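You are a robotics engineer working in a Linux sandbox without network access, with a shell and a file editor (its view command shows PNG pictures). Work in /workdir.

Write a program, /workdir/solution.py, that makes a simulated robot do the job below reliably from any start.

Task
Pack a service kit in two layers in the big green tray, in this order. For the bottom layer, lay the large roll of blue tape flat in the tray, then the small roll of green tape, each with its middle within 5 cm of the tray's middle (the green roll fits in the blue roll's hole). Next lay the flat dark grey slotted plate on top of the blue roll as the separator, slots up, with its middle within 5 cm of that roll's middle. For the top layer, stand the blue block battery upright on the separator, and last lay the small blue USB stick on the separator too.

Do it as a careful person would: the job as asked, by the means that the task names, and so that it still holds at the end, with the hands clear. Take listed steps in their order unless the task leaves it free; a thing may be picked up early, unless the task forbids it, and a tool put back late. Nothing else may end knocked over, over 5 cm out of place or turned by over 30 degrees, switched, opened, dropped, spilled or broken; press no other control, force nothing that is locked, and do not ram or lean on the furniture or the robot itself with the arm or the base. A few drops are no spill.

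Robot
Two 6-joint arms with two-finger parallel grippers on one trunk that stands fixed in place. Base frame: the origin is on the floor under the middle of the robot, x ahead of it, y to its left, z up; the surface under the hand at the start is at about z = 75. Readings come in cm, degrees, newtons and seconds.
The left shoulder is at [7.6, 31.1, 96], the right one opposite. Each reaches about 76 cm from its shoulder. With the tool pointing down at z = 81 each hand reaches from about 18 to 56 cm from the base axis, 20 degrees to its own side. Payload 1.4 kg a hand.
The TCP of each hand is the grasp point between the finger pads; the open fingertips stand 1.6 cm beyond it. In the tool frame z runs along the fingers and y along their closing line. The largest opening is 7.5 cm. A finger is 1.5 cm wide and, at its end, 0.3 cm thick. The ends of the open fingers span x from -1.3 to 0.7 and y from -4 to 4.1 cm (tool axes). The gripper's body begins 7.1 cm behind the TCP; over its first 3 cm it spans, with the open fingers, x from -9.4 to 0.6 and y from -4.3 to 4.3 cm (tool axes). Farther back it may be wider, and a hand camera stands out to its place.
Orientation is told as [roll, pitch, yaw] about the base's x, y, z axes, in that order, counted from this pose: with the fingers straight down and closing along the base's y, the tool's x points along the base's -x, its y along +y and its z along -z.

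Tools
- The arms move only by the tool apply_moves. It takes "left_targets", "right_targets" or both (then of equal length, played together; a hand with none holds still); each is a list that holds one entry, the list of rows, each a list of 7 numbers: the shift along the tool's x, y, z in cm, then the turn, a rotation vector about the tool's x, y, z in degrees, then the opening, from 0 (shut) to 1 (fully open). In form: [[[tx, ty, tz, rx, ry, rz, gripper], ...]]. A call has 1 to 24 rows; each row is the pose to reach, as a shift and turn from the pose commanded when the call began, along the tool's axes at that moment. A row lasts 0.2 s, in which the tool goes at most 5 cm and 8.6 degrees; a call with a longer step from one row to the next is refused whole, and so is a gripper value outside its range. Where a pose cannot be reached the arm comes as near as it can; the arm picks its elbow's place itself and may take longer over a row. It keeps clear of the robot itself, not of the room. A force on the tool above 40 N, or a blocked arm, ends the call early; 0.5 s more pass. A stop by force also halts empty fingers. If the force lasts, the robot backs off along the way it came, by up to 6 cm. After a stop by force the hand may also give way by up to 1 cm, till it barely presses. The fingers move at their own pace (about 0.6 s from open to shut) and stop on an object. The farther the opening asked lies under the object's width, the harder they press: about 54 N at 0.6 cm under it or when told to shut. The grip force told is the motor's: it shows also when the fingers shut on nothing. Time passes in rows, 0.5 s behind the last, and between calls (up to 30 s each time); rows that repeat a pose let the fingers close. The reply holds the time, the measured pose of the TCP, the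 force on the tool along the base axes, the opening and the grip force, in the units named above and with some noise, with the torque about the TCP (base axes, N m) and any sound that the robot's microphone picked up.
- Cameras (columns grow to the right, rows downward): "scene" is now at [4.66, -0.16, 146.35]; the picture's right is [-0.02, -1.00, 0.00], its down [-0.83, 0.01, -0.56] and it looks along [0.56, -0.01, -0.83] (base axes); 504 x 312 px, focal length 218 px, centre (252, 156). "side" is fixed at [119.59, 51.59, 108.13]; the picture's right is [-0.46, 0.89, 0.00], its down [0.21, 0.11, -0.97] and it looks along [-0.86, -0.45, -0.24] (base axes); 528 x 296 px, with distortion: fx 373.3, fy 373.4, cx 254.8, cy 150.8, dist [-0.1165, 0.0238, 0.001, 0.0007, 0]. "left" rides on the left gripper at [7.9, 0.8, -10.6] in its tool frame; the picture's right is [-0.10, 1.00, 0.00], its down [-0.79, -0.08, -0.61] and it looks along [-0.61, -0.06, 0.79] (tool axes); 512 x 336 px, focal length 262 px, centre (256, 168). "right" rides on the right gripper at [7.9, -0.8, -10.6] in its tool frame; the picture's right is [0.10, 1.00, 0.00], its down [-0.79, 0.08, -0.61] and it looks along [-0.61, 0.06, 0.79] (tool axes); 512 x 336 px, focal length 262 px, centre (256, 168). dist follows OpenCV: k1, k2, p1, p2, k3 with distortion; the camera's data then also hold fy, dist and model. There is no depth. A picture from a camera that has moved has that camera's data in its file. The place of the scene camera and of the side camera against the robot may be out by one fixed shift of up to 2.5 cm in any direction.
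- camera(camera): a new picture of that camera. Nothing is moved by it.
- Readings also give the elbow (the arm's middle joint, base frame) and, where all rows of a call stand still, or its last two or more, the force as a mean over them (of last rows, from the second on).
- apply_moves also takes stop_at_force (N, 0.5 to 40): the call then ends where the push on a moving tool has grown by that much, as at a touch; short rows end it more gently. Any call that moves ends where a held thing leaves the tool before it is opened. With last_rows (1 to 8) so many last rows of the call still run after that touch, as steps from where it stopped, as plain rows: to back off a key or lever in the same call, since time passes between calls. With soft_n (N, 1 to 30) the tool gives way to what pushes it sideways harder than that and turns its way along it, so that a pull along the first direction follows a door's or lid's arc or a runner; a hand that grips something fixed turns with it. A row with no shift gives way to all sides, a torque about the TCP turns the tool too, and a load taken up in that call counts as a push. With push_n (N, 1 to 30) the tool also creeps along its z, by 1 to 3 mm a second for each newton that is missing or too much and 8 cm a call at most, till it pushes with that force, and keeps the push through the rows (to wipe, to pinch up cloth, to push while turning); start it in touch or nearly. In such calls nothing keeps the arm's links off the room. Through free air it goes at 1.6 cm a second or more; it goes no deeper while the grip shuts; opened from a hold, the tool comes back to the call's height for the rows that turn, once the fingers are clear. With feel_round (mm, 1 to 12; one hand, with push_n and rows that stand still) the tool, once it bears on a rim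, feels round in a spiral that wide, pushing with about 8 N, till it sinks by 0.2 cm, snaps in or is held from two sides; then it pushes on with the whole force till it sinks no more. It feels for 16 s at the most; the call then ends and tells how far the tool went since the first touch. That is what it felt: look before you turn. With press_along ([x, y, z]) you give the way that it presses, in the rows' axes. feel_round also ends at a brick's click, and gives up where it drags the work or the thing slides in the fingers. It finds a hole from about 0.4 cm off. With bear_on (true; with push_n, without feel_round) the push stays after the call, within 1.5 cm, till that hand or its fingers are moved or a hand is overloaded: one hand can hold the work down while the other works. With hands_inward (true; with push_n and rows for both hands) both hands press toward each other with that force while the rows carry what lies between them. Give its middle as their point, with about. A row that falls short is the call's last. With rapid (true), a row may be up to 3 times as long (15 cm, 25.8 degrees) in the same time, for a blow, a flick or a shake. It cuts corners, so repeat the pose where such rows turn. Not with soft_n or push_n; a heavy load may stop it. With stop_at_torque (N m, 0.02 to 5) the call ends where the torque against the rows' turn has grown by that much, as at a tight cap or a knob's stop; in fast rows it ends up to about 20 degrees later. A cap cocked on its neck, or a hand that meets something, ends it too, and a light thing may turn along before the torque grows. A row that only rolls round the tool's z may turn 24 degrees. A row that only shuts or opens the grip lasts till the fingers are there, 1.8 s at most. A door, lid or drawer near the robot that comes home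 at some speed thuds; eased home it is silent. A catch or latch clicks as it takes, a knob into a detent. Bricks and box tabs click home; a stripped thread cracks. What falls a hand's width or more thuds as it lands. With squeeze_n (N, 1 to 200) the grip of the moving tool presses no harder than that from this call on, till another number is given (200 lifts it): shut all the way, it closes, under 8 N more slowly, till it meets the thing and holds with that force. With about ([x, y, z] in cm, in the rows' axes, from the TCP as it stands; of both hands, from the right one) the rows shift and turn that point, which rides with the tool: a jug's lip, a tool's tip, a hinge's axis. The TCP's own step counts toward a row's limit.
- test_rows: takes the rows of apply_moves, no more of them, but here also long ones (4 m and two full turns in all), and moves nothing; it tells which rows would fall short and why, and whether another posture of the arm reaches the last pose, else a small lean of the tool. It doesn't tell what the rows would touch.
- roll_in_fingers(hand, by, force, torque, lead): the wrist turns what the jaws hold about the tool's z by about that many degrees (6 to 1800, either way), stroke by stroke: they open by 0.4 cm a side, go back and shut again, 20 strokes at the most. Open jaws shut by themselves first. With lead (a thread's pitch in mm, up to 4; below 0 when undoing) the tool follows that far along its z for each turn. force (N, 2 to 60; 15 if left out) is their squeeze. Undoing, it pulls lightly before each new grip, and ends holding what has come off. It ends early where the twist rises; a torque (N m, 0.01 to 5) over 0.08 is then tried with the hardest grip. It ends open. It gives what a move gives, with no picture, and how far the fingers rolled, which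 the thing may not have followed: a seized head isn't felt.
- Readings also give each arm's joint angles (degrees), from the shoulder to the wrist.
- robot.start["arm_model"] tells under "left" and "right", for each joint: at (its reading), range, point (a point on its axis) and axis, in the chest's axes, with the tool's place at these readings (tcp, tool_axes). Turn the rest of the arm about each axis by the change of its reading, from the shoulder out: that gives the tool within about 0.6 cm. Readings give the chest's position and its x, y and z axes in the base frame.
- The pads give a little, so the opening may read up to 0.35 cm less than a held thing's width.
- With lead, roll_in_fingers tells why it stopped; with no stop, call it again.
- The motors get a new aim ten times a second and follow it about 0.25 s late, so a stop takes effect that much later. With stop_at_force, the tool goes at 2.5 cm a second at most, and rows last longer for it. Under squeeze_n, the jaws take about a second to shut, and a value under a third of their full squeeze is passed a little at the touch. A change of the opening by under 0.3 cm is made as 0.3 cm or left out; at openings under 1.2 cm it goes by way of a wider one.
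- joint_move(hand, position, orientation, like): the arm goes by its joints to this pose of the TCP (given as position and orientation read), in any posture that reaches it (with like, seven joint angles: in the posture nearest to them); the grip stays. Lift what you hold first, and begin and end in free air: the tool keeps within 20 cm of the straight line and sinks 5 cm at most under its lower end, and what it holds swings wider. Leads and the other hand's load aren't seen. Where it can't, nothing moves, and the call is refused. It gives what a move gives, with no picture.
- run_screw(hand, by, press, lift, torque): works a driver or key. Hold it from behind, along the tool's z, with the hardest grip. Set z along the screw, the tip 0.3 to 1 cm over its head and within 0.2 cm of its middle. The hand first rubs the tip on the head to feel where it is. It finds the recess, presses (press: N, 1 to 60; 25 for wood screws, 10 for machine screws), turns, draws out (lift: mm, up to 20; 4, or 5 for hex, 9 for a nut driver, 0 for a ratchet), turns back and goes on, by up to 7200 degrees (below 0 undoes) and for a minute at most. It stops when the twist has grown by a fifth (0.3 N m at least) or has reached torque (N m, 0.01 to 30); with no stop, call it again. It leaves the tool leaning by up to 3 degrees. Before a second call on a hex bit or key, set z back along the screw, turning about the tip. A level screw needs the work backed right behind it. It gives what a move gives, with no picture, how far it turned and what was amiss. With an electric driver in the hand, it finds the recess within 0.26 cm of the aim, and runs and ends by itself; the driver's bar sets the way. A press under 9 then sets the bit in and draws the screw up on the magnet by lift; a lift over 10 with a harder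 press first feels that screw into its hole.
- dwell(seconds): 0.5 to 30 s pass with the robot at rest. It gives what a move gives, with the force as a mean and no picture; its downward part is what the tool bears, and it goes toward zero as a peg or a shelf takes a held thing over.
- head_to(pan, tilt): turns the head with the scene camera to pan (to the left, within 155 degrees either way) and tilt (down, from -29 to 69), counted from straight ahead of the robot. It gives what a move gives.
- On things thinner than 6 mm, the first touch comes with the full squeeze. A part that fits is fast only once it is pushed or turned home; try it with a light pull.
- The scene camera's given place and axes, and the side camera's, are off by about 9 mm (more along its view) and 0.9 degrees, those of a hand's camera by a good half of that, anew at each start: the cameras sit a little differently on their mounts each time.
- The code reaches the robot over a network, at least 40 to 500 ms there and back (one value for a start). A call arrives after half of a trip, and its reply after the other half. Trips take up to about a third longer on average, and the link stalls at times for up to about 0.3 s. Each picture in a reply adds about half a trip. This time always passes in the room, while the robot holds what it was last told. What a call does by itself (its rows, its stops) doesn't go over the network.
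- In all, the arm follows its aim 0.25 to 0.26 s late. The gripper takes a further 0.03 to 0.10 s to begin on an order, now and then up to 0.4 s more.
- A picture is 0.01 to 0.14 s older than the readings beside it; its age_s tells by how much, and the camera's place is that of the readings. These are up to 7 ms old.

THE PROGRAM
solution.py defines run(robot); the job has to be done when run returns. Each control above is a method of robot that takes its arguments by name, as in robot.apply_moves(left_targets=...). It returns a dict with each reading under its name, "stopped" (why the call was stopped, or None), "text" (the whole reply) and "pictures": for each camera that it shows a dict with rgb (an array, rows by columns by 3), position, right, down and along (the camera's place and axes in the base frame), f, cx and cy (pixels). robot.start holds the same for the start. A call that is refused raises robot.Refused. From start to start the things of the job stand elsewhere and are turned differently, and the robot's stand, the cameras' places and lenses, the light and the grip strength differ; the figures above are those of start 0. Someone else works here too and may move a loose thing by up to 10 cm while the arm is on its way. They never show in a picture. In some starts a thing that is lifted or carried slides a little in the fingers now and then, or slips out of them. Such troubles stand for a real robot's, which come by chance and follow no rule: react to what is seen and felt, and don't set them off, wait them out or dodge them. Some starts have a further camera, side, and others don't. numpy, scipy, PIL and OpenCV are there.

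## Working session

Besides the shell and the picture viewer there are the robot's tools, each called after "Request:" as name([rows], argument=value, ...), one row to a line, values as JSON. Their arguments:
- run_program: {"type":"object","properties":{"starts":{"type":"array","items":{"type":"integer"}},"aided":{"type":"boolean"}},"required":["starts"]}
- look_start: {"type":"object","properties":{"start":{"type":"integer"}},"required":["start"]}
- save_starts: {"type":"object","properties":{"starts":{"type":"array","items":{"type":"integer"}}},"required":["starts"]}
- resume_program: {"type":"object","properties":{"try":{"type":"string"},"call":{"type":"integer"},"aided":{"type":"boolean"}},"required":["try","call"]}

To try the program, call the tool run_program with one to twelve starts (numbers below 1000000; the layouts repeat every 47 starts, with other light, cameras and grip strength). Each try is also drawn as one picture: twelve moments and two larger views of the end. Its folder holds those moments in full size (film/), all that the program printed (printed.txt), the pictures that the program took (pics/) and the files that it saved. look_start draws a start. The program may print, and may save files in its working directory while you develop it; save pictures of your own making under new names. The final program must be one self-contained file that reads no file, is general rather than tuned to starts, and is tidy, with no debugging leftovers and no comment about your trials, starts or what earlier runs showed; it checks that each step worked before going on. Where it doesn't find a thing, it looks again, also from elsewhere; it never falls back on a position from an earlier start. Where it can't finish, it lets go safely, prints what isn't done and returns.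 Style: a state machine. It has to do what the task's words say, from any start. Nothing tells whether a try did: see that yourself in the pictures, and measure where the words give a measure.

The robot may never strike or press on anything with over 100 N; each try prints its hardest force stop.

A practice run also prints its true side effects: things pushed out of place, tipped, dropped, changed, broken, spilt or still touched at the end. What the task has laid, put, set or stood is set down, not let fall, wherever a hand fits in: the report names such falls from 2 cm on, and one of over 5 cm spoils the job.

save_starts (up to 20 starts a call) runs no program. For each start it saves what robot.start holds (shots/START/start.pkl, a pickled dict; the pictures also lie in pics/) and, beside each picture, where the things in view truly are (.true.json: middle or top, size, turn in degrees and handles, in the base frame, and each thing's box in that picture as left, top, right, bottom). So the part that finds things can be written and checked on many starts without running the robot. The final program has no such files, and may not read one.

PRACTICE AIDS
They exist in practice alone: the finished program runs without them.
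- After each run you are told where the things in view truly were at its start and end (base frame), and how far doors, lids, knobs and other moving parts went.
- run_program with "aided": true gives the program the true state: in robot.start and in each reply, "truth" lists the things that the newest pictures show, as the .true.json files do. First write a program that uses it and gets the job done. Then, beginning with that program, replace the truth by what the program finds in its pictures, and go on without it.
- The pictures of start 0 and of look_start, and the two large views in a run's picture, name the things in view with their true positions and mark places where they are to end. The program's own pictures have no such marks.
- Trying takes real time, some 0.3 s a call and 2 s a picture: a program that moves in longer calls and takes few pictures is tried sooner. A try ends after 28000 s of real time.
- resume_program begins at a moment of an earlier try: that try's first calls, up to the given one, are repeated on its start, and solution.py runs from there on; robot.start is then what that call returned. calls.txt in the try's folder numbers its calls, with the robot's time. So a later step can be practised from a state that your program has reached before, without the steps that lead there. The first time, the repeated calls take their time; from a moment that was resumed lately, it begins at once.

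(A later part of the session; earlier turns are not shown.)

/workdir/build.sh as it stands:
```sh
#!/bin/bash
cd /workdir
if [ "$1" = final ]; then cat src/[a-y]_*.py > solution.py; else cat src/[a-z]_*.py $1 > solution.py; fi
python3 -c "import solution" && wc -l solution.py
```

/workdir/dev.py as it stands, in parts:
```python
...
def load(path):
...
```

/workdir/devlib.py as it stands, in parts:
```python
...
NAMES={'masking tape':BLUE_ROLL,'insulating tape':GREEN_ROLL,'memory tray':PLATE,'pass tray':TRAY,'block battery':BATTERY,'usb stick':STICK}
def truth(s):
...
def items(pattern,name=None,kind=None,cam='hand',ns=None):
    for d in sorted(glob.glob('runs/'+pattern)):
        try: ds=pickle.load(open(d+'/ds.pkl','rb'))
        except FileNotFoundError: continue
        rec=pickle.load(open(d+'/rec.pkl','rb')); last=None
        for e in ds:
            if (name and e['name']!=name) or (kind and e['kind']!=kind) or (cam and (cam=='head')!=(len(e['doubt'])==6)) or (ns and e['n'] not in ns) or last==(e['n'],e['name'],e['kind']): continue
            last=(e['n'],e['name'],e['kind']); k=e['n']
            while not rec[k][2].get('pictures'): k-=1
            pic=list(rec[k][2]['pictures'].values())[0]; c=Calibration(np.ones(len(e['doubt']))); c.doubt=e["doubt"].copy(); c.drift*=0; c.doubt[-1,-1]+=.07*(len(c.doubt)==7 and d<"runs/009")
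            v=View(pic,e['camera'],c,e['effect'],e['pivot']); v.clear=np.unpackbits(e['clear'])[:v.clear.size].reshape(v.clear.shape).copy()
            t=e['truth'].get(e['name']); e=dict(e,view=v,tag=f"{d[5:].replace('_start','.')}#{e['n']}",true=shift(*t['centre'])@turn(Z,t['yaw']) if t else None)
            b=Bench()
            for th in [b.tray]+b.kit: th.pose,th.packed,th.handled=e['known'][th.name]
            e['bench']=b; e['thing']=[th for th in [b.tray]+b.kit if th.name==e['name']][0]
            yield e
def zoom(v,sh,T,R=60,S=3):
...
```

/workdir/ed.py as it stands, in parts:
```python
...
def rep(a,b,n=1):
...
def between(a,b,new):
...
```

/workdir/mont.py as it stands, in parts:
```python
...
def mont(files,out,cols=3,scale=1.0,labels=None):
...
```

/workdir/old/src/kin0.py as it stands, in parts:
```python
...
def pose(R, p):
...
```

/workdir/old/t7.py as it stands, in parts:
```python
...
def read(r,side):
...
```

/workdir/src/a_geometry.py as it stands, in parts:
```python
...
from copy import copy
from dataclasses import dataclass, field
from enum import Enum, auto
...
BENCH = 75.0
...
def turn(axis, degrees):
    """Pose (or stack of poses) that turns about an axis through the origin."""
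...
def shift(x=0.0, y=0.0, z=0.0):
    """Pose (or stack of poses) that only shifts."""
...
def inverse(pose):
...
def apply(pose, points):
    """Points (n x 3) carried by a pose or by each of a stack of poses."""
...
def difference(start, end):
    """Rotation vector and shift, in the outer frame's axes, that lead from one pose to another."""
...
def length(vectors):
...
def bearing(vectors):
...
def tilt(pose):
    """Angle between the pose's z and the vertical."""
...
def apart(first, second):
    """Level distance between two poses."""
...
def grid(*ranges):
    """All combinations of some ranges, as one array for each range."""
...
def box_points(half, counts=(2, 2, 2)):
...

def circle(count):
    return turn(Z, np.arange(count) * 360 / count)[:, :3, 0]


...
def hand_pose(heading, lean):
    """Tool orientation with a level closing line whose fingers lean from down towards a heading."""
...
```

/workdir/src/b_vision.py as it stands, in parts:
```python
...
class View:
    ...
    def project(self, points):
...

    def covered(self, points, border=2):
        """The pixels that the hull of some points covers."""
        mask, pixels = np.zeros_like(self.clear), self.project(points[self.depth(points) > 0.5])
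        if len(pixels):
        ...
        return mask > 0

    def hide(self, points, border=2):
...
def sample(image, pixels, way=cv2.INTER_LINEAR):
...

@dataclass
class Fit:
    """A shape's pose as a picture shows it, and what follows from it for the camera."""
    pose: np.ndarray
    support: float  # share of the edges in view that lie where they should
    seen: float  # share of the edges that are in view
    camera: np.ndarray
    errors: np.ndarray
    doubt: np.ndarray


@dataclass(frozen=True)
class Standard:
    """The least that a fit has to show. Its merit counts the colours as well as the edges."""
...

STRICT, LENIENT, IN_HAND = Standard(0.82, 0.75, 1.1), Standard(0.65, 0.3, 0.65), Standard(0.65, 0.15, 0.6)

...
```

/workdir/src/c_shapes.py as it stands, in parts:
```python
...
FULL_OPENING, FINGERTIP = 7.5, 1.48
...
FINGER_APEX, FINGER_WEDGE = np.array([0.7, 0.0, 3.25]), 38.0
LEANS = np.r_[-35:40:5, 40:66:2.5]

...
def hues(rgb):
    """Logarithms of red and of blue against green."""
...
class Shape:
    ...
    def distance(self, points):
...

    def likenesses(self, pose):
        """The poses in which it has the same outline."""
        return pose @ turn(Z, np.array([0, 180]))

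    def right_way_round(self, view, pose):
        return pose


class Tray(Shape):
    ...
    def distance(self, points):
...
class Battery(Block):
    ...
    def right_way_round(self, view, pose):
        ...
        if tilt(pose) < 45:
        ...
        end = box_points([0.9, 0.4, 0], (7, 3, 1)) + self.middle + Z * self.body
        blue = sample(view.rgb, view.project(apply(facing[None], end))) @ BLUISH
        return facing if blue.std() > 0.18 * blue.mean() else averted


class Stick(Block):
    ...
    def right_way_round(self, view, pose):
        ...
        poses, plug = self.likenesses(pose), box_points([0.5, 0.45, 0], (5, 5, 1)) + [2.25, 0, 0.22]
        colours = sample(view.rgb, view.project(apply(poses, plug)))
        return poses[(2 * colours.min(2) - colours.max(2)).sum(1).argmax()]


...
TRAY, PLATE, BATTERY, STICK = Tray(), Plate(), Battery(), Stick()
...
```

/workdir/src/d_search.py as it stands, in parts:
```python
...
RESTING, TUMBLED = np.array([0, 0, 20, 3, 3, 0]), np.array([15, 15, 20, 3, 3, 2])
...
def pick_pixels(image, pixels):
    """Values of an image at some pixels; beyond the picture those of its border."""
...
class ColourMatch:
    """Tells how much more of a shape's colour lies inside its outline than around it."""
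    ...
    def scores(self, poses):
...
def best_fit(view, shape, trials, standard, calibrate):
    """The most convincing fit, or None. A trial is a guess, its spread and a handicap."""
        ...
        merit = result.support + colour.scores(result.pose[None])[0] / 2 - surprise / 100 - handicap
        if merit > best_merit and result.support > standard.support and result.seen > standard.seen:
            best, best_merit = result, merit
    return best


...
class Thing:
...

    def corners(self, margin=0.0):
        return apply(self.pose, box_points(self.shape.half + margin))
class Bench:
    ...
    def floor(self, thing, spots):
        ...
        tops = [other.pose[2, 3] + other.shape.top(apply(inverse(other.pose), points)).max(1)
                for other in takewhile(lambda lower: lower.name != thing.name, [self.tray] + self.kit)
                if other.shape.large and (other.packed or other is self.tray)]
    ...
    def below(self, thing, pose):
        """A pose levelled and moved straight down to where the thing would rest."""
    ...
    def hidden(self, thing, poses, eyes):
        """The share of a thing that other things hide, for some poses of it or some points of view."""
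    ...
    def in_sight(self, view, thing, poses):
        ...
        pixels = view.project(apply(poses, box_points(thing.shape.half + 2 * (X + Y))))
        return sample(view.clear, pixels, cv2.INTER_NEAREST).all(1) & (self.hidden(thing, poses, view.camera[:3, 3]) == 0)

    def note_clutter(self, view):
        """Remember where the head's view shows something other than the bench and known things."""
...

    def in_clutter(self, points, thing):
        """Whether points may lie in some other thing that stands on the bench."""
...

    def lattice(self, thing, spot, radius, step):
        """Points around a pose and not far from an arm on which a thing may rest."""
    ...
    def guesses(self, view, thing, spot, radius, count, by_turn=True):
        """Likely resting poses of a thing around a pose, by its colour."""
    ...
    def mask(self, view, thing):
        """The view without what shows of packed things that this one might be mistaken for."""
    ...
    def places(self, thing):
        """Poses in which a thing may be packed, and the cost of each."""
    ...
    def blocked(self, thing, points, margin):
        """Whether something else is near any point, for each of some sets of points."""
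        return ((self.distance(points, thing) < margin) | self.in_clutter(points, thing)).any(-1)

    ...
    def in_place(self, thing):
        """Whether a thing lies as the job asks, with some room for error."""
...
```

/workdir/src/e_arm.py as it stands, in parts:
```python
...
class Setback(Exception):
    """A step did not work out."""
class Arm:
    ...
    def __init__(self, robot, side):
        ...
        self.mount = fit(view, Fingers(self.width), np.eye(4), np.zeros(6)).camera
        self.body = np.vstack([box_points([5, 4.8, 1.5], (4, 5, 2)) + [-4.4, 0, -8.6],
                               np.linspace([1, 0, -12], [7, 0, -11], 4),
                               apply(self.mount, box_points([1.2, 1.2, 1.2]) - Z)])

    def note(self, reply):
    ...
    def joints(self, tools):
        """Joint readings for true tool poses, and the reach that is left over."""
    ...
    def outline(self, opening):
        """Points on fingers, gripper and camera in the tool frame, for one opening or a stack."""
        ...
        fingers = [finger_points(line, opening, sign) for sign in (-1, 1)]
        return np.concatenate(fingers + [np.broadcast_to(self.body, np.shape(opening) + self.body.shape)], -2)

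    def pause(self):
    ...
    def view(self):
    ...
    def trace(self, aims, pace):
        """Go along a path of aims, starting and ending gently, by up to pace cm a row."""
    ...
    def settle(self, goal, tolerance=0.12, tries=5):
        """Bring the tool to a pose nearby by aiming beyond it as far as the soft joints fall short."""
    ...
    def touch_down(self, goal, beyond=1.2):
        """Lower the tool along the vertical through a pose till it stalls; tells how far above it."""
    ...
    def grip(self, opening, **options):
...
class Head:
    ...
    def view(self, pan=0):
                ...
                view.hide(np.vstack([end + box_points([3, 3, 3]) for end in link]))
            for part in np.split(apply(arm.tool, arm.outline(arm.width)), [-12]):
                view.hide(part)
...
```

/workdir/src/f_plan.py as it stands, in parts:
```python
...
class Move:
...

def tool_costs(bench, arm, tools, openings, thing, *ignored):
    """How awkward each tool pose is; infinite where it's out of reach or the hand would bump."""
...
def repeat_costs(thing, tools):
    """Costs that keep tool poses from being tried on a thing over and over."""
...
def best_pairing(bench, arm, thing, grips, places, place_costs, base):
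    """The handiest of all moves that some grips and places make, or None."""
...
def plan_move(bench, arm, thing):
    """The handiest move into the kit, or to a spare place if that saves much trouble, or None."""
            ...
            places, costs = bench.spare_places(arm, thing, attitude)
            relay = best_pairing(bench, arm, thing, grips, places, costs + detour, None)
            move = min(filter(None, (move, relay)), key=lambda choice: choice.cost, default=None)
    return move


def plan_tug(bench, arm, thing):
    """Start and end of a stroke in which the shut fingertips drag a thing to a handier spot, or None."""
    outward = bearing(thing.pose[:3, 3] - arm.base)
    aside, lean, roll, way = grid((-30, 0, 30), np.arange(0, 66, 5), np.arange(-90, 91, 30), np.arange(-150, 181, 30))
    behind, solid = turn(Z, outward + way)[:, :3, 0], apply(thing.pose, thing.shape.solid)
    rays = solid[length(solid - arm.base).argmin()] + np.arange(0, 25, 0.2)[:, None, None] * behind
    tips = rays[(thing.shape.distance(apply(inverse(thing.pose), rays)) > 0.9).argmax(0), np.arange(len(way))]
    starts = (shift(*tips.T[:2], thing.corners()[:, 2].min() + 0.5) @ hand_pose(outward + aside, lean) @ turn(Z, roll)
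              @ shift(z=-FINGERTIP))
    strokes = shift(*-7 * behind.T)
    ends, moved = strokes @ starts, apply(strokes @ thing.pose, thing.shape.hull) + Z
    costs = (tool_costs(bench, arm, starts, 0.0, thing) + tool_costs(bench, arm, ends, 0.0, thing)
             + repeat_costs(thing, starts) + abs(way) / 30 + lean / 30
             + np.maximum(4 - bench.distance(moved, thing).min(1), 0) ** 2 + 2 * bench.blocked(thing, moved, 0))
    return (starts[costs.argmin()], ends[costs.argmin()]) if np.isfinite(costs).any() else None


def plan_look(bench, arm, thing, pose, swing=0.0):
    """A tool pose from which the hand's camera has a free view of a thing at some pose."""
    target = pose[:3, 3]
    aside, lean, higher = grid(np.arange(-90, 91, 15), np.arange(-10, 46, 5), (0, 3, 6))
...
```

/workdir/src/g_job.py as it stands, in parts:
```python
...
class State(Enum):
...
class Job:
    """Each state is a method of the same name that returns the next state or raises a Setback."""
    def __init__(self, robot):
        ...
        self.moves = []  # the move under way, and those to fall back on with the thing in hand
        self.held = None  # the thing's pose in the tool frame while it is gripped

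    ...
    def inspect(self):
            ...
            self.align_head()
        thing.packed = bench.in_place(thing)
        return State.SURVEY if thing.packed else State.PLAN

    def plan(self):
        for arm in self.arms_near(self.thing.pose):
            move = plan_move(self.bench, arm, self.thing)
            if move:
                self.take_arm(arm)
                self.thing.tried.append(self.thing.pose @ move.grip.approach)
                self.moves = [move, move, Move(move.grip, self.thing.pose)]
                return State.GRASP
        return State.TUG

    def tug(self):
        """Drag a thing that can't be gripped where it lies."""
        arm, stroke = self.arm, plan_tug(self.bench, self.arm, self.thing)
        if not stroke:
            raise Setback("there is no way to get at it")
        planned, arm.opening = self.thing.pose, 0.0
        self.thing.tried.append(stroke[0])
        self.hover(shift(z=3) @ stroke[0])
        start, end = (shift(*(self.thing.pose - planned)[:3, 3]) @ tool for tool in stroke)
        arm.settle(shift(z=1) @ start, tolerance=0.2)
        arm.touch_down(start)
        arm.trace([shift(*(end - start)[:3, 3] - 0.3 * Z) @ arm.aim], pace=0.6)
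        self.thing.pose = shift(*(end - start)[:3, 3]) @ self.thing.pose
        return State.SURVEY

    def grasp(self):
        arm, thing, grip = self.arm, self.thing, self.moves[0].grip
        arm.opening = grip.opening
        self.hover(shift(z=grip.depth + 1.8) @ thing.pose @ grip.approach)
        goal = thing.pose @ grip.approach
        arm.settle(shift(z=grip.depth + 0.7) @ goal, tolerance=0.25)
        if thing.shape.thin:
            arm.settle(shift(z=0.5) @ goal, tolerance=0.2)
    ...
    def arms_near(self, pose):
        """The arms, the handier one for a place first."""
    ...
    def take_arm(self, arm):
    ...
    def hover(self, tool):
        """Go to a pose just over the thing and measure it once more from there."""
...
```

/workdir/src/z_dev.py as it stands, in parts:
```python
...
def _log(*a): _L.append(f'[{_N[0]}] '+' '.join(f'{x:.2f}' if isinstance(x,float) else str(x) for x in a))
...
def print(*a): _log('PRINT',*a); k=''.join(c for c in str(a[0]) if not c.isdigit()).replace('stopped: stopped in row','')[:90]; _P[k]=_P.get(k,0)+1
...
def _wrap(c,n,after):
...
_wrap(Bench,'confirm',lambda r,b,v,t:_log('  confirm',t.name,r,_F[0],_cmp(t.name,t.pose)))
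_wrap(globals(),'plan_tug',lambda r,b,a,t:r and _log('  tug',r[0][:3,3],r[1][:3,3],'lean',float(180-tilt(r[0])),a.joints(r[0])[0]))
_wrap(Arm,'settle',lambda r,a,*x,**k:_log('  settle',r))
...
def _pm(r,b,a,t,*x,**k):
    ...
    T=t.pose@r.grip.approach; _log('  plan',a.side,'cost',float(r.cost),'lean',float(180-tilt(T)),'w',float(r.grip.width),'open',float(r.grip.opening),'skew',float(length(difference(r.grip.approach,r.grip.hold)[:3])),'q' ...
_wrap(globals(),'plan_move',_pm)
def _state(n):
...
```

View /workdir/runs/010_start19/film.png

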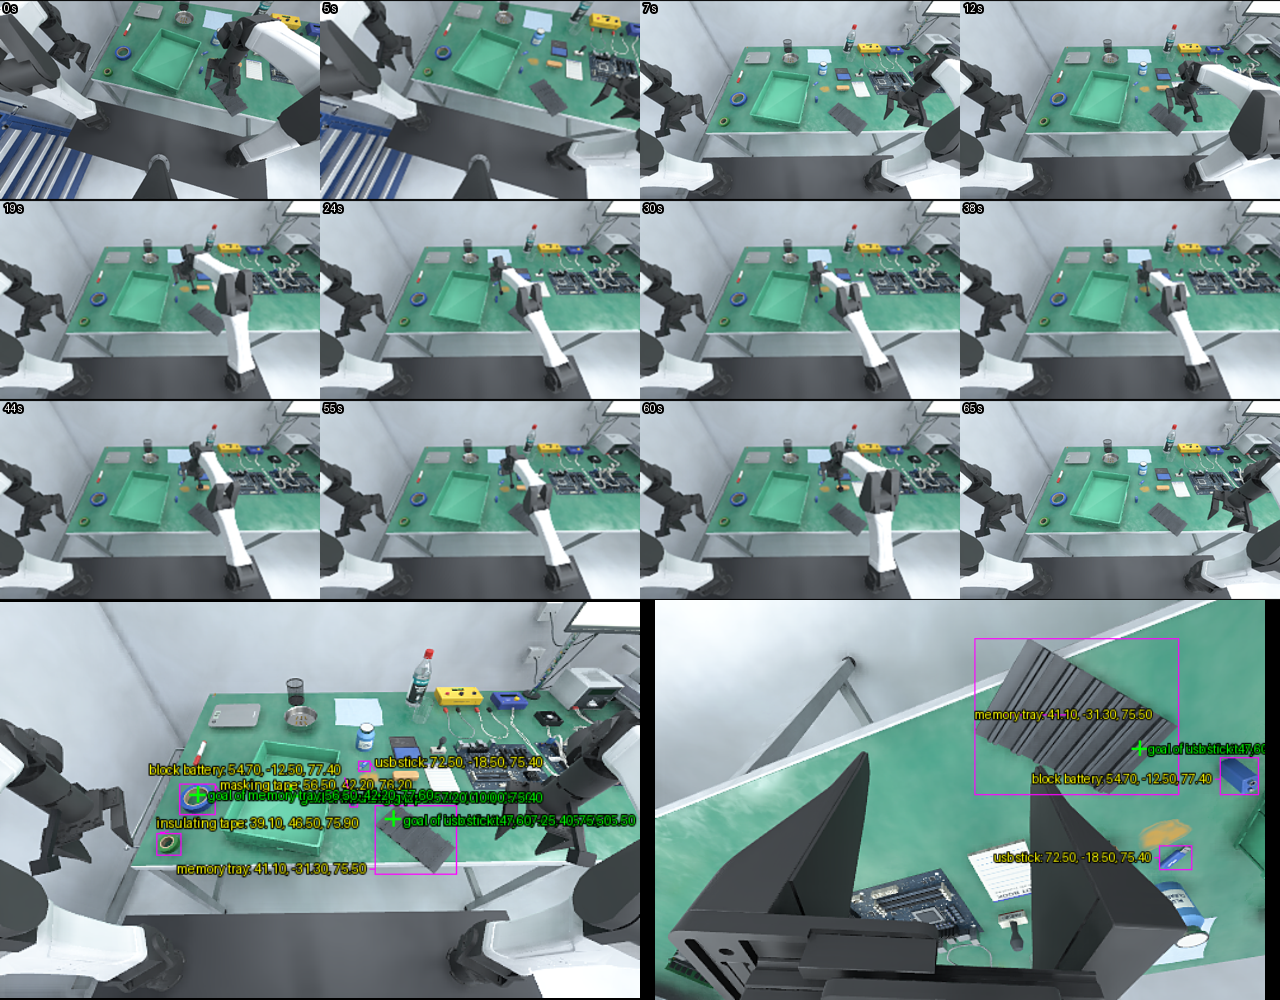

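```bash
cd /workdir && cat >> devlib.py <<'E'
def refit(e,standard=None,count=6):
    b,t,v=e['bench'],e['thing'],e['view']; m=b.mask(v,t); g=b.guesses(m,t,e['guesses'][0],e['radius'],count)
    tr=[(x,RESTING,0) for x in g+[b.below(t,e['guesses'][0])]]+([(x,TUMBLED,.12) for x in g+[e['guesses'][0]]] if t.handled else [])
    r=best_fit(m,t.shape,tr,standard or t.shape.standard,True)
    if r: r.colour=ColourMatch(m,t.shape).scores(r.pose[None])[0]; v.camera=r.camera
    return r
E
cat > /tmp/a.py <<'E'
exec(open('devlib.py').read())
ims=[];labs=[]
for pat,ns in (('010_start23',[53,65,68,101]),('009_start23',[177,180]),('010_start3',[33,39,42,64]),('010_start23',[80]),('010_start4',[46])):
    for e in items(pat,ns=ns):
        r=refit(e,Standard(.3,.3,.3)); T=r.pose if r else e['guesses'][0]
        ims.append(zoom(e['view'],STICK,T,70,2)); labs.append(e['tag']+(f' {r.support:.2f} {r.seen:.1f} {r.colour:.2f}' if r else ''))
mont(ims,'v/a.png',4,1,labs)
E
python3 /tmp/a.py
```

```text
(no output)
```

View /workdir/v/a.png

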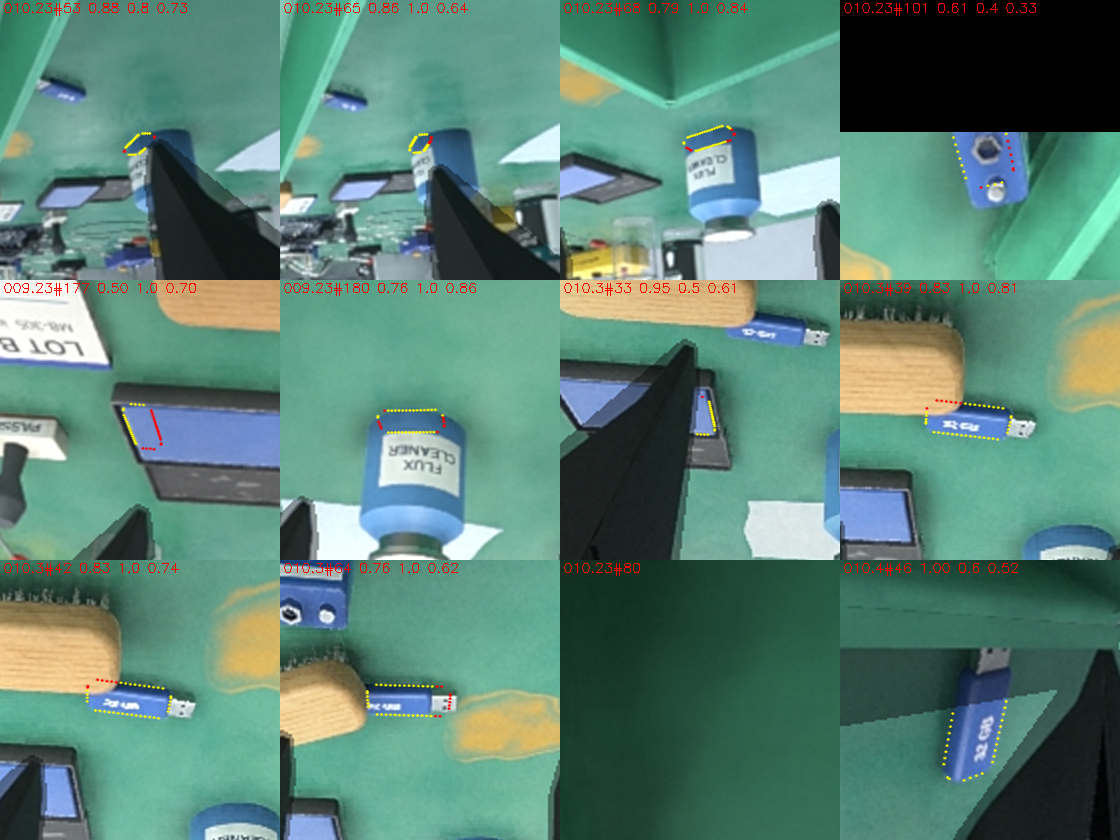

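```bash
cd /workdir && cat > t13.py <<'E'
import sys
exec(open('devlib.py').read())
R=[]
for name in ('USB stick','battery'):
    for e in items(sys.argv[1],name,'rest'):
        if e['true'] is None: continue
        r=refit(e,Standard(.6,.5,.6))
        if not r: continue
        sh=e['thing'].shape; c=sample(e['view'].rgb,e['view'].project(apply(r.pose[None],sh.probes)))[0]; rd,bl=hues(c)
        R.append((name,e['tag'],apart(r.pose,e['true'])<3,r.support,r.seen,r.colour,np.median(rd),np.median(bl),np.median(rd+bl),e['radius']))
pickle.dump(R,open('/tmp/R.pkl','wb'))
for name in ('USB stick','battery'):
  for ok in (True,False):
    A=np.array([x[3:] for x in R if x[0]==name and x[2]==ok]); print(name,ok,len(A)); print(np.percentile(A,[0,3,10,50,90,97,100],axis=0).T[:6])
for x in R:
    if not x[2] and x[8]>-.1 and x[3]>.65 or x[2] and (x[3]<.85 or x[8]<-.05): print(x[:3],np.array(x[3:]))
E
time python3 t13.py '0[01][089]*'
```

```text
Traceback (most recent call last):
  File "/workdir/t13.py", line 7, in <module>
    r=refit(e,Standard(.6,.5,.6))
  File "<string>", line 59, in refit
KeyError: 'radius'

real	0m1.039s
user	0m0.588s
sys	0m0.091s
```

```bash
cd /workdir && sed -i "s/t=e\['truth'\].get(e\['name'\]); e=dict(e,/t=e['truth'].get(e['name']); e.setdefault('radius',15); e=dict(e,/" devlib.py && time python3 t13.py '0[01][089]*'
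```

```text
USB stick True 173
[[ 0.71  0.83  0.93  1.    1.    1.    1.  ]
 [ 0.62  0.91  1.    1.    1.    1.    1.  ]
 [ 0.    0.54  0.74  0.93  1.    1.    1.  ]
 [-0.39 -0.37 -0.35 -0.31 -0.26 -0.23 -0.19]
 [-0.15  0.33  0.37  0.41  0.47  0.48  0.51]
 [-0.15  0.03  0.06  0.1   0.14  0.16  0.17]]
USB stick False 55
[[ 0.62  0.62  0.64  0.75  0.9   0.96  1.  ]
 [ 0.52  0.56  0.61  1.    1.    1.    1.  ]
 [ 0.    0.    0.05  0.67  0.85  0.9   0.92]
 [-0.81 -0.65 -0.53 -0.47 -0.3  -0.06 -0.03]
 [-0.02  0.06  0.21  0.4   0.53  0.55  0.57]
 [-0.64 -0.3  -0.23 -0.06  0.08  0.1   0.11]]
battery True 107
[[ 0.85  0.9   0.94  1.    1.    1.    1.  ]
 [ 0.69  0.71  0.88  1.    1.    1.    1.  ]
 [ 0.54  0.66  0.71  0.87  0.96  0.99  1.  ]
 [-0.81 -0.52 -0.48 -0.4  -0.26 -0.24 -0.22]
 [ 0.3   0.34  0.38  0.43  0.49  0.5   0.61]
 [-0.23 -0.17 -0.07  0.    0.09  0.1   0.15]]
battery False 4
[[ 0.61  0.62  0.62  0.67  0.7   0.71  0.71]
 [ 1.    1.    1.    1.    1.    1.    1.  ]
 [ 0.64  0.65  0.66  0.71  0.71  0.71  0.71]
 [-0.48 -0.48 -0.48 -0.38 -0.26 -0.25 -0.25]
 [ 0.27  0.27  0.27  0.32  0.41  0.42  0.42]
 [-0.22 -0.22 -0.22 -0.05  0.14  0.15  0.15]]
('USB stick', '008.12#227', np.False_) [ 0.78  0.64  0.   -0.04 -0.02 -0.06 15.  ]
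('USB stick', '009.12#199', np.True_) [ 0.71  0.83  0.   -0.19 -0.15 -0.15 15.  ]
('USB stick', '010.23#11', np.False_) [ 0.74  1.    0.73 -0.45  0.44  0.01 15.  ]
('USB stick', '010.23#40', np.False_) [ 0.75  0.67  0.73 -0.51  0.39 -0.06 15.  ]
('USB stick', '010.23#47', np.False_) [ 0.69  1.    0.65 -0.45  0.53  0.08 15.  ]
('USB stick', '010.23#104', np.False_) [ 0.69  1.    0.73 -0.46  0.44  0.01 15.  ]
('USB stick', '010.23#127', np.False_) [ 0.71  1.    0.9  -0.49  0.46 -0.02 15.  ]
('USB stick', '010.23#130', np.False_) [ 0.84  0.6   0.7  -0.5   0.39 -0.05 15.  ]
('USB stick', '010.23#133', np.False_) [ 0.9   1.    0.92 -0.49  0.47 -0.03 15.  ]
('USB stick', '010.23#136', np.False_) [ 0.76  1.    0.74 -0.46  0.44  0.    4.  ]
('USB stick', '010.23#139', np.False_) [ 1.    0.55  0.68 -0.49  0.47 -0.01 15.  ]
('USB stick', '010.23#154', np.False_) [ 0.9   1.    0.9  -0.49  0.47 -0.02 15.  ]
('USB stick', '010.23#157', np.False_) [ 0.79  1.    0.72 -0.48  0.45 -0.01  4.  ]
('USB stick', '010.23#160', np.False_) [ 0.9   1.    0.89 -0.5   0.46 -0.04 15.  ]
('USB stick', '010.23#163', np.False_) [ 0.79  1.    0.73 -0.47  0.46 -0.01  4.  ]
('USB stick', '010.23#189', np.True_) [ 0.74  1.    0.75 -0.32  0.41  0.1  15.  ]
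('USB stick', '010.23#216', np.False_) [ 0.79  1.    0.73 -0.43  0.51  0.09 15.  ]
('USB stick', '010.23#234', np.False_) [ 0.79  1.    0.73 -0.43  0.51  0.09 15.  ]
('USB stick', '010.23#320', np.False_) [ 0.69  1.    0.7  -0.49  0.53  0.05 15.  ]
('USB stick', '010.23#330', np.False_) [ 0.76  1.    0.71 -0.46  0.52  0.08 15.  ]
('USB stick', '010.3#33', np.False_) [ 0.95  0.52  0.61 -0.18  0.29  0.11 15.  ]
('USB stick', '010.3#39', np.True_) [ 0.83  1.    0.81 -0.31  0.42  0.09 15.  ]
('USB stick', '010.3#42', np.True_) [ 0.83  1.    0.74 -0.33  0.43  0.08  4.  ]
('USB stick', '010.3#64', np.True_) [ 0.76  1.    0.62 -0.27  0.38  0.07 15.  ]
('USB stick', '010.3#67', np.True_) [ 0.81  1.    0.62 -0.26  0.32  0.07 15.  ]
('USB stick', '010.3#74', np.False_) [ 0.69  1.    0.12 -0.5   0.57  0.06 15.  ]
('USB stick', '010.3#77', np.False_) [ 0.82  0.95  0.   -0.5   0.55  0.05 15.  ]
('USB stick', '010.3#87', np.True_) [ 0.81  1.    0.53 -0.3   0.38  0.07 15.  ]
('USB stick', '010.3#93', np.False_) [ 0.96  0.57  0.42 -0.27  0.35 -0.03 15.  ]
('battery', '008.0#115', np.True_) [ 0.98  0.9   0.83 -0.53  0.43 -0.07 15.  ]
('battery', '008.1#126', np.True_) [ 1.    1.    0.74 -0.46  0.42 -0.23 15.  ]
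('battery', '008.10#109', np.True_) [ 0.97  1.    0.81 -0.29  0.38 -0.07 15.  ]
('battery', '008.12#133', np.True_) [ 0.98  1.    0.7  -0.25  0.31 -0.05 15.  ]
('battery', '008.7#126', np.True_) [ 0.87  1.    0.75 -0.26  0.34 -0.07 15.  ]
('battery', '008.7#130', np.True_) [ 0.95  1.    0.73 -0.22  0.35 -0.08 15.  ]
('battery', '008.8#112', np.True_) [ 1.    1.    0.81 -0.32  0.4  -0.09 15.  ]
('battery', '008.9#115', np.True_) [ 1.    1.    0.9  -0.48  0.43 -0.05 15.  ]
('battery', '008.9#119', np.True_) [ 1.    1.    1.   -0.56  0.41 -0.13 15.  ]
('battery', '009.1#173', np.True_) [ 1.    1.    0.89 -0.36  0.42 -0.22  2.5 ]
('battery', '009.14#154', np.True_) [ 1.    1.    0.76 -0.48  0.47 -0.08  2.5 ]
('battery', '009.3#151', np.True_) [ 1.    1.    0.86 -0.44  0.42 -0.09 15.  ]
('battery', '009.3#155', np.True_) [ 1.    1.    0.81 -0.5   0.44 -0.18  2.5 ]
('battery', '009.4#163', np.True_) [ 1.    0.85  0.9  -0.81  0.61 -0.2   2.5 ]
('battery', '009.8#295', np.True_) [ 1.    1.    0.81 -0.32  0.38 -0.09 15.  ]
real	1m11.719s
user	1m8.748s
sys	0m0.717s
```

```bash
cd /workdir && cat > /tmp/e.py <<'E'
import sys; sys.path.insert(0,'/workdir')
from ed import *
rep("Standard(0.82, 0.75, 1.1)","Standard(0.75, 0.75, 1.1)")
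rep('''    def likenesses(self, pose):
        """The poses''','''    def has_tint(self, rgb):
        """Whether colours seen from close by may be its own."""
        return True

    def likenesses(self, pose):
        """The poses''')
rep('''    def right_way_round(self, view, pose):
        """The plug''','''    def has_tint(self, rgb):
        """Its blue leans to violet, not to cyan."""
        return np.median(sum(hues(rgb))) > -0.06

    def right_way_round(self, view, pose):
        """The plug''')
rep('''        if merit > best_merit and result.support > standard.support and result.seen > standard.seen:
''','''        plausible = shape.has_tint(view.colours(apply(result.pose[None], shape.probes)))
        if merit > best_merit and result.support > standard.support and result.seen > standard.seen and plausible:
''')
rep('''    def covered(self''','''    def colours(self, points):
        """The picture's colours at a stack of sets of points."""
        return sample(self.rgb, self.project(points))

    def covered(self''')
rep("sample(view.rgb, view.project(apply(facing[None], end)))","view.colours(apply(facing[None], end))")
rep("sample(view.rgb, view.project(apply(poses, plug)))","view.colours(apply(poses, plug))")
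rep('''        return sample(view.clear, pixels, cv2.INTER_NEAREST).all(1) & (self.hidden(thing, poses, view.camera[:3, 3]) == 0)
''','''        framed = pick_pixels(np.pad(view.clear, 1), pixels + 1).all(1)
        return framed & (self.hidden(thing, poses, view.camera[:3, 3]) == 0)
''')
rep('''        self.body = np.vstack([box_points([5, 4.8, 1.5], (4, 5, 2)) + [-4.4, 0, -8.6],
                               np.linspace([1, 0, -12], [7, 0, -11], 4),
                               apply(self.mount, box_points([1.2, 1.2, 1.2]) - Z)])
''','''        self.camera_body = np.vstack([np.linspace([1, 0, -12], [7, 0, -11], 6),
                                      apply(self.mount, box_points([1.2, 1.2, 1.2], (3, 3, 3)) - Z)])
''')
rep('''        return np.concatenate(fingers + [np.broadcast_to(self.body, np.shape(opening) + self.body.shape)], -2)
''','''        rigid = np.vstack([GRIPPER_BODY, self.camera_body])
        return np.concatenate(fingers + [np.broadcast_to(rigid, np.shape(opening) + rigid.shape)], -2)
''')
rep('''            for part in np.split(apply(arm.tool, arm.outline(arm.width)), [-12]):''','''            for part in np.split(apply(arm.tool, arm.outline(arm.width)), [-len(arm.camera_body)]):''')
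rep('''LEANS = np''','''GRIPPER_BODY = box_frame([5, 4.5, 1.5], (8, 7, 2)) + [-4.4, 0, -8.6]
LEANS = np''')
rep('''def circle(count):''','''def box_frame(half, counts):
    """Points along the edges of a box."""
    points = box_points(half, counts)
    return points[np.isclose(abs(points), half).sum(1) > 1]


def circle(count):''')
between('def plan_tug(','def plan_look(','''def plan_tug(bench, arm, thing):
    """The handiest stroke in which the shut fingertips drag a thing to a better spot, or None."""
    outward = bearing(thing.pose[:3, 3] - arm.base)
    aside, lean, roll, way = grid(np.arange(-45, 46, 15), np.arange(0, 66, 5), np.arange(-90, 91, 30),
                                  np.arange(-150, 181, 30))
    behind, solid = turn(Z, outward + way)[:, :3, 0], apply(thing.pose, thing.shape.solid)
    rays = solid[length(solid - arm.base).argmin()] + np.arange(0, 25, 0.2)[:, None, None] * behind
    tips = rays[(thing.shape.distance(apply(inverse(thing.pose), rays)) > 0.9).argmax(0), np.arange(len(way))]
    tips[:, 2] = thing.corners()[:, 2].min() + 0.5
    starts = shift(*tips.T) @ hand_pose(outward + aside, lean) @ turn(Z, roll) @ shift(z=-FINGERTIP)
    steps = [shift(*-far * behind.T) for far in np.linspace(0, 5.5, 4)]
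    moved = apply(steps[-1] @ thing.pose, thing.shape.hull) + Z
    costs = (np.max([tool_costs(bench, arm, step @ starts, 0.0, thing) for step in steps], 0)
             + repeat_costs(thing, starts) + abs(way) / 40 + lean / 50 + 3 * bench.blocked(thing, moved, 0)
             + np.maximum(3.5 - bench.distance(moved, thing).min(1), 0) ** 2)
    best = costs.argmin()
    return Stroke(starts[best], steps[-1][best], costs[best] + 3) if np.isfinite(costs[best]) else None


''')
rep('''def tool_costs(''','''@dataclass
class Stroke:
    start: np.ndarray  # the tool's pose
    drag: np.ndarray  # the shift that it makes from there
    cost: float


def cheapest(*choices):
    return min(filter(None, choices), key=lambda choice: choice.cost, default=None)


def tool_costs(''')
rep('''            relay = best_pairing(bench, arm, thing, grips, places, costs + detour, None)
            move = min(filter(None, (move, relay)), key=lambda choice: choice.cost, default=None)
''','''            move = cheapest(move, best_pairing(bench, arm, thing, grips, places, costs + detour, None))
''')
between('''    def plan(self):''','''    def grasp(self):''','''    def plan(self):
        thing = self.thing
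        for arm in self.arms_near(thing.pose):
            choice = plan_move(self.bench, arm, thing)
            if not choice or choice.cost > 5:
                choice = cheapest(choice, plan_tug(self.bench, arm, thing))
            if choice:
                break
        else:
            raise Setback("there is no way to get at it")
        self.take_arm(arm)
        if isinstance(choice, Stroke):
            self.stroke = choice
            return State.TUG
        self.moves = [choice, choice, Move(choice.grip, thing.pose)]
        return State.GRASP

    def tug(self):
        """Drag a thing that is hard to grip where it lies."""
        arm, thing, stroke = self.arm, self.thing, self.stroke
        thing.tried.append(stroke.start)
        planned, arm.opening = thing.pose, 0.0
        self.hover(shift(z=3) @ stroke.start)
        start = shift(*(thing.pose - planned)[:3, 3]) @ stroke.start
        arm.settle(shift(z=1) @ start, tolerance=0.2)
        if arm.touch_down(start) > 1:
            raise Setback("the fingers do not get down to it")
        arm.trace([shift(z=-0.1) @ stroke.drag @ arm.aim], pace=0.6)
        thing.pose = stroke.drag @ thing.pose
        return State.SURVEY

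''')
rep('''        arm.opening = grip.opening
''','''        thing.tried.append(thing.pose @ grip.approach)
        arm.opening = grip.opening
''')
rep('''        self.held = None  # the''','''        self.stroke = None  # the tug under way
        self.held = None  # the''')
rep("_log('  tug',r[0][:3,3],r[1][:3,3],'lean',float(180-tilt(r[0])),a.joints(r[0])[0])","_log('  tug cost',float(r.cost),r.start[:3,3],r.drag[:3,3],'lean',float(180-tilt(r.start)),a.joints(r.start)[0])")
E
python3 /tmp/e.py && ./build.sh && cat > t14.py <<'E'
import sys
exec(open('devlib.py').read())
def scene(s,upto):
    d=pickle.load(open(f'shots/{s}/start.pkl','rb')); tr=truth(s)
    class R:
        start=d
        def head_to(s,**k): pass
        def camera(s,camera): return d
    j=Job(R()); b=j.bench
    for t in [b.tray]+b.kit: t.pose=[p for n,p in tr.items() if NAMES[n] is t.shape][0]
    b.note_clutter(j.head.view())
    for t in b.kit[:upto]:
        p,c=b.places(t); t.pose=p[np.broadcast_to(c,len(p)).argmin()]; t.packed=True
    return j,b,b.kit[upto],j.arms[1]
def desc(b,a,t,T,op):
    P=apply(T,a.outline(op)); return f'lean {180-tilt(T):.0f} q{a.joints(T)[0][[2,4,5]].round()} room {b.distance(P,t).min():.1f} clut {b.in_clutter(P,t).sum()}'
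if __name__=='__main__':
  for s in map(int,sys.argv[2:]):
    j,b,t,a=scene(s,int(sys.argv[1])); t0=time.time(); m=plan_move(b,a,t); t1=time.time(); k=plan_tug(b,a,t) if not m or m.cost>4.5 else None
    print(s,f'{t1-t0:.1f}s/{time.time()-t1:.1f}s', m and f'MOVE {m.cost:.1f} {"" if m.base else "RELAY "}w{m.grip.width:.1f} sk{length(difference(m.grip.approach,m.grip.hold)[:3]):.0f} '+desc(b,a,t,t.pose@m.grip.approach,m.grip.opening), k and f'TUG {k.cost:.1f} {k.drag[:2,3].round(1)} '+desc(b,a,t,k.start,0.) or '')
E
python3 t14.py 4 1 2 3 4 5 6 9 16 17 19 21 23 28 29 31 32 33; python3 t14.py 3 4 6 8 11 15 19 24 28 30 33
```

```text
1544 solution.py
1 0.1s/0.0s MOVE 3.7 w1.8 sk24 lean 45 q[ 43.  62. -32.] room 2.0 clut 0 
2 0.0s/1.0s MOVE 6.1 w1.8 sk12 lean 48 q[35. 87. -2.] room 2.1 clut 0 TUG 5.6 [-5.4 -0.7] lean 55 q[  43.   63. -111.] room 1.9 clut 0
3 0.0s/1.0s MOVE 7.0 w5.8 sk0 lean 53 q[38. 91.  1.] room 18.2 clut 0 TUG 4.6 [-5.5  0.2] lean 50 q[42. 86. 87.] room 14.7 clut 0
4 0.0s/0.7s None TUG 7.2 [-3.8 -4. ] lean 55 q[  32.   63. -110.] room 2.2 clut 0
5 0.0s/1.0s MOVE 5.0 w1.8 sk24 lean 48 q[40. 98.  7.] room 5.1 clut 0 TUG 4.7 [-5.4 -1.1] lean 50 q[ 45.  79. -99.] room 4.1 clut 0
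6 0.1s/0.0s MOVE 4.3 w1.8 sk36 lean 45 q[ 42.  60. -35.] room 7.0 clut 0 
9 0.1s/1.5s MOVE 4.7 w1.8 sk24 lean 45 q[ 35.  64. -29.] room 4.8 clut 0 TUG 4.1 [-5.5 -0.2] lean 45 q[41. 90.  0.] room 4.8 clut 0
16 0.1s/1.7s MOVE 5.8 w1.8 sk24 lean 45 q[63. 82. -8.] room 1.0 clut 0 TUG 4.5 [-5.3 -1.5] lean 35 q[ 49.  98. 101.] room 1.8 clut 0
17 0.2s/0.0s MOVE 3.4 w1.8 sk24 lean 40 q[ 44. 113.  30.] room 5.3 clut 0 
19 0.1s/1.1s MOVE 8.1 w5.8 sk12 lean 48 q[ 35.  75. -14.] room 1.4 clut 1 TUG 8.9 [ 1.3 -5.3] lean 40 q[ 52. 101. 103.] room 1.2 clut 2
21 0.0s/0.0s MOVE 3.7 w5.8 sk0 lean 40 q[47. 89. -1.] room 1.7 clut 0 
23 0.0s/1.3s MOVE 9.0 w1.8 sk24 lean 50 q[ 35. 112.  20.] room 0.5 clut 0 
28 0.2s/0.0s MOVE 1.8 w1.8 sk0 lean 25 q[ 54.  76. -31.] room 2.3 clut 0 
29 0.1s/0.0s MOVE 3.8 w1.8 sk24 lean 45 q[ 45. 109.  21.] room 7.8 clut 0 
31 0.5s/0.0s MOVE 1.7 w1.8 sk0 lean 15 q[103.  75. -84.] room 2.1 clut 0 
32 0.1s/1.1s MOVE 4.8 w1.8 sk12 lean 48 q[ 36.  76. -13.] room 3.5 clut 0 TUG 5.2 [-5.3 -1.6] lean 50 q[  41.   65. -113.] room 1.8 clut 0
33 0.1s/0.0s MOVE 3.6 w1.8 sk24 lean 42 q[ 41.  56. -47.] room 2.7 clut 0 
4 0.1s/0.0s MOVE 2.7 w2.6 sk0 lean 42 q[ 49.  64. -32.] room 2.7 clut 0 
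6 0.1s/3.1s MOVE 4.6 w2.6 sk12 lean 15 q[59. 95. 18.] room 0.3 clut 0 TUG 10.6 [-1.  -5.4] lean 15 q[50. 82. 28.] room 0.4 clut 0
8 0.1s/0.0s MOVE 3.2 w1.7 sk0 lean 45 q[ 85.  47. -69.] room 3.0 clut 0 
11 0.2s/0.0s MOVE 2.0 w2.6 sk0 lean 20 q[ 69.  72. -63.] room 1.5 clut 0 
15 0.1s/0.0s MOVE 2.4 w1.7 sk12 lean 40 q[ 47.  79. -13.] room 4.1 clut 0 
19 0.1s/0.0s MOVE 2.9 w1.7 sk0 lean 48 q[105. 102.  11.] room 4.1 clut 0 
24 0.2s/0.0s MOVE 1.1 w1.7 sk0 lean 15 q[57. 98. 33.] room 3.9 clut 0 
28 0.2s/0.0s MOVE 2.6 w1.7 sk12 lean 15 q[ 68.  76. -67.] room 1.0 clut 0 
30 0.2s/0.0s MOVE 2.9 w2.6 sk12 lean 25 q[ 67.  67. -68.] room 1.5 clut 0 
33 0.1s/3.3s MOVE 4.7 w1.7 sk36 lean 20 q[ 59.  70. -78.] room 0.9 clut 0 TUG 4.2 [-5.3 -1.3] lean 20 q[59. 79. -2.] room 1.8 clut 0
```

```bash
cd /workdir && cat > /tmp/e.py <<'E'
import sys; sys.path.insert(0,'/workdir')
from ed import *
rep('''    def corners(self, margin''','''    def __eq__(self, other):
        """A copy with another pose still is the same thing."""
        return isinstance(other, Thing) and self.name == other.name

    def corners(self, margin''')
rep("lambda lower: lower.name != thing.name","lambda lower: lower != thing")
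for n in ('blue','green','plate','battery'):
    rep(f"thing is self.{n}",f"thing == self.{n}",0)
between('''    def in_clutter(''','''    def lattice(''','''    def in_clutter(self, points):
        """Whether points may lie in some other thing that stands on the bench."""
        view, feet = self.overview, points * [1, 1, 0] + BENCH * Z
        inside = [pick_pixels(view.clear, view.project(part)) > 0 for part in (points - 0.5 * Z, feet)]
        return np.all(inside, 0) & (points[..., 2] < BENCH + 6)

''')
rep("in_clutter(points, thing)","in_clutter(points)",0)
rep('''        thing.packed = bench.in_place(thing)
        return State.SURVEY''','''        bench.overview.hide(thing.corners(0.5))
        thing.packed = bench.in_place(thing)
        return State.SURVEY''')
between('def plan_tug(','def plan_look(','''def plan_tug(bench, arm, thing, way):
    """The handiest stroke in which the shut fingertips drag a thing one way, or None.

    Its cost includes that of the move which is possible afterwards.
    """
    aside, lean, roll = grid(np.arange(-45, 46, 15), np.arange(0, 66, 5), np.arange(-90, 91, 30))
    hands = hand_pose(bearing(thing.pose[:3, 3] - arm.base) + aside, lean) @ turn(Z, roll) @ shift(z=-FINGERTIP)
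    solid = apply(thing.pose, thing.shape.solid)
    ray = solid[length(solid - arm.base).argmin()] - np.outer(np.arange(0, 25, 0.2), way)
    x, y, _ = ray[(thing.shape.distance(apply(inverse(thing.pose), ray)) > 0.9).argmax()]
    starts = shift(x, y, thing.corners()[:, 2].min() + 0.5) @ hands
    drags = shift(*np.outer(way, np.linspace(0, 5.5, 4)))
    costs = np.max([tool_costs(bench, arm, drag @ starts, 0.0, thing) for drag in drags], 0) / 2
    costs += repeat_costs(thing, starts) + lean / 100
    moved = replace(thing, pose=drags[-1] @ thing.pose)
    outline = apply(moved.pose, thing.shape.hull)
    if not np.isfinite(costs).any() or bench.distance(outline, thing).min() < 0.5:
        return None
    later = plan_move(bench, arm, moved)
    costs += later.cost if later else length(moved.pose[:3, 3] - arm.base) / 5
    costs += np.ptp(outline[:, 2]) + 2 * bench.in_clutter(outline + Z).any()
    return Stroke(starts[costs.argmin()], drags[-1], costs.min())


''')
rep("from dataclasses import dataclass, field","from dataclasses import dataclass, field, replace")
rep("choice = cheapest(choice, plan_tug(self.bench, arm, thing))","choice = cheapest(choice, *(plan_tug(self.bench, arm, thing, way) for way in circle(12)))")
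rep("_wrap(globals(),'plan_move',_pm)","_wrap(Job,'plan',lambda r,j:_pm(j.moves[0],j.bench,j.arm,j.thing) if r is State.GRASP else _pt(j.stroke,j.bench,j.arm,j.thing))")
rep("_wrap(globals(),'plan_tug',lambda","_pt=(lambda")
E
python3 /tmp/e.py && ./build.sh && sed -i 's/b.in_clutter(P,t)/b.in_clutter(P)/; s/k=plan_tug(b,a,t) if/k=cheapest(*(plan_tug(b,a,t,w) for w in circle(12))) if/' t14.py && python3 t14.py 4 2 3 4 5 9 16 19 23 32; python3 t14.py 3 6 33
```

```text
1553 solution.py
2 0.0s/1.5s MOVE 7.2 w1.8 sk0 lean 48 q[33. 98.  7.] room 1.6 clut 0 TUG 5.6 [-4.8 -2.8] lean 50 q[  36.   66. -112.] room 1.0 clut 0
3 0.0s/1.3s MOVE 7.0 w5.8 sk0 lean 53 q[38. 91.  1.] room 18.2 clut 0 TUG 4.8 [-5.5  0. ] lean 50 q[42. 86. 87.] room 14.7 clut 0
4 0.0s/0.8s None TUG 8.6 [-4.8 -2.8] lean 55 q[  33.   63. -111.] room 2.9 clut 0
5 0.0s/1.4s MOVE 5.0 w1.8 sk24 lean 48 q[40. 98.  7.] room 5.1 clut 0 TUG 4.5 [-4.8 -2.8] lean 50 q[ 42.  80. -69.] room 3.2 clut 0
9 0.1s/2.4s MOVE 5.2 w1.8 sk24 lean 45 q[ 39.  64. -29.] room 4.6 clut 0 TUG 4.2 [-5.5  0. ] lean 45 q[41. 90.  0.] room 4.9 clut 0
16 0.1s/2.6s MOVE 7.7 w1.8 sk36 lean 40 q[ 47.  75. -19.] room 1.1 clut 3 TUG 3.8 [-4.8 -2.8] lean 50 q[ 55.  65. -53.] room 1.1 clut 0
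19 0.0s/1.3s MOVE 8.1 w5.8 sk12 lean 48 q[ 35.  75. -14.] room 1.4 clut 1 TUG 9.3 [-2.8 -4.8] lean 45 q[ 36.  68. -83.] room 1.9 clut 4
23 0.0s/1.0s MOVE 10.2 w1.8 sk24 lean 50 q[ 35. 112.  20.] room 0.5 clut 5 TUG 21.3 [4.8 2.7] lean 50 q[69. 71. 74.] room 0.4 clut 0
32 0.1s/1.6s MOVE 6.8 w1.8 sk12 lean 45 q[ 36.  77. -14.] room 4.1 clut 5 TUG 4.4 [-5.5  0. ] lean 55 q[ 51.  62. -82.] room 2.9 clut 0
6 0.1s/3.2s MOVE 4.6 w2.6 sk12 lean 15 q[59. 95. 18.] room 0.3 clut 0 TUG 7.4 [-0.  -5.5] lean 15 q[41. 79. 14.] room 0.8 clut 0
33 0.1s/4.1s MOVE 4.7 w1.7 sk36 lean 20 q[ 59.  70. -78.] room 0.9 clut 0 TUG 6.3 [-4.8 -2.8] lean 25 q[71. 76. -1.] room 1.6 clut 0
```

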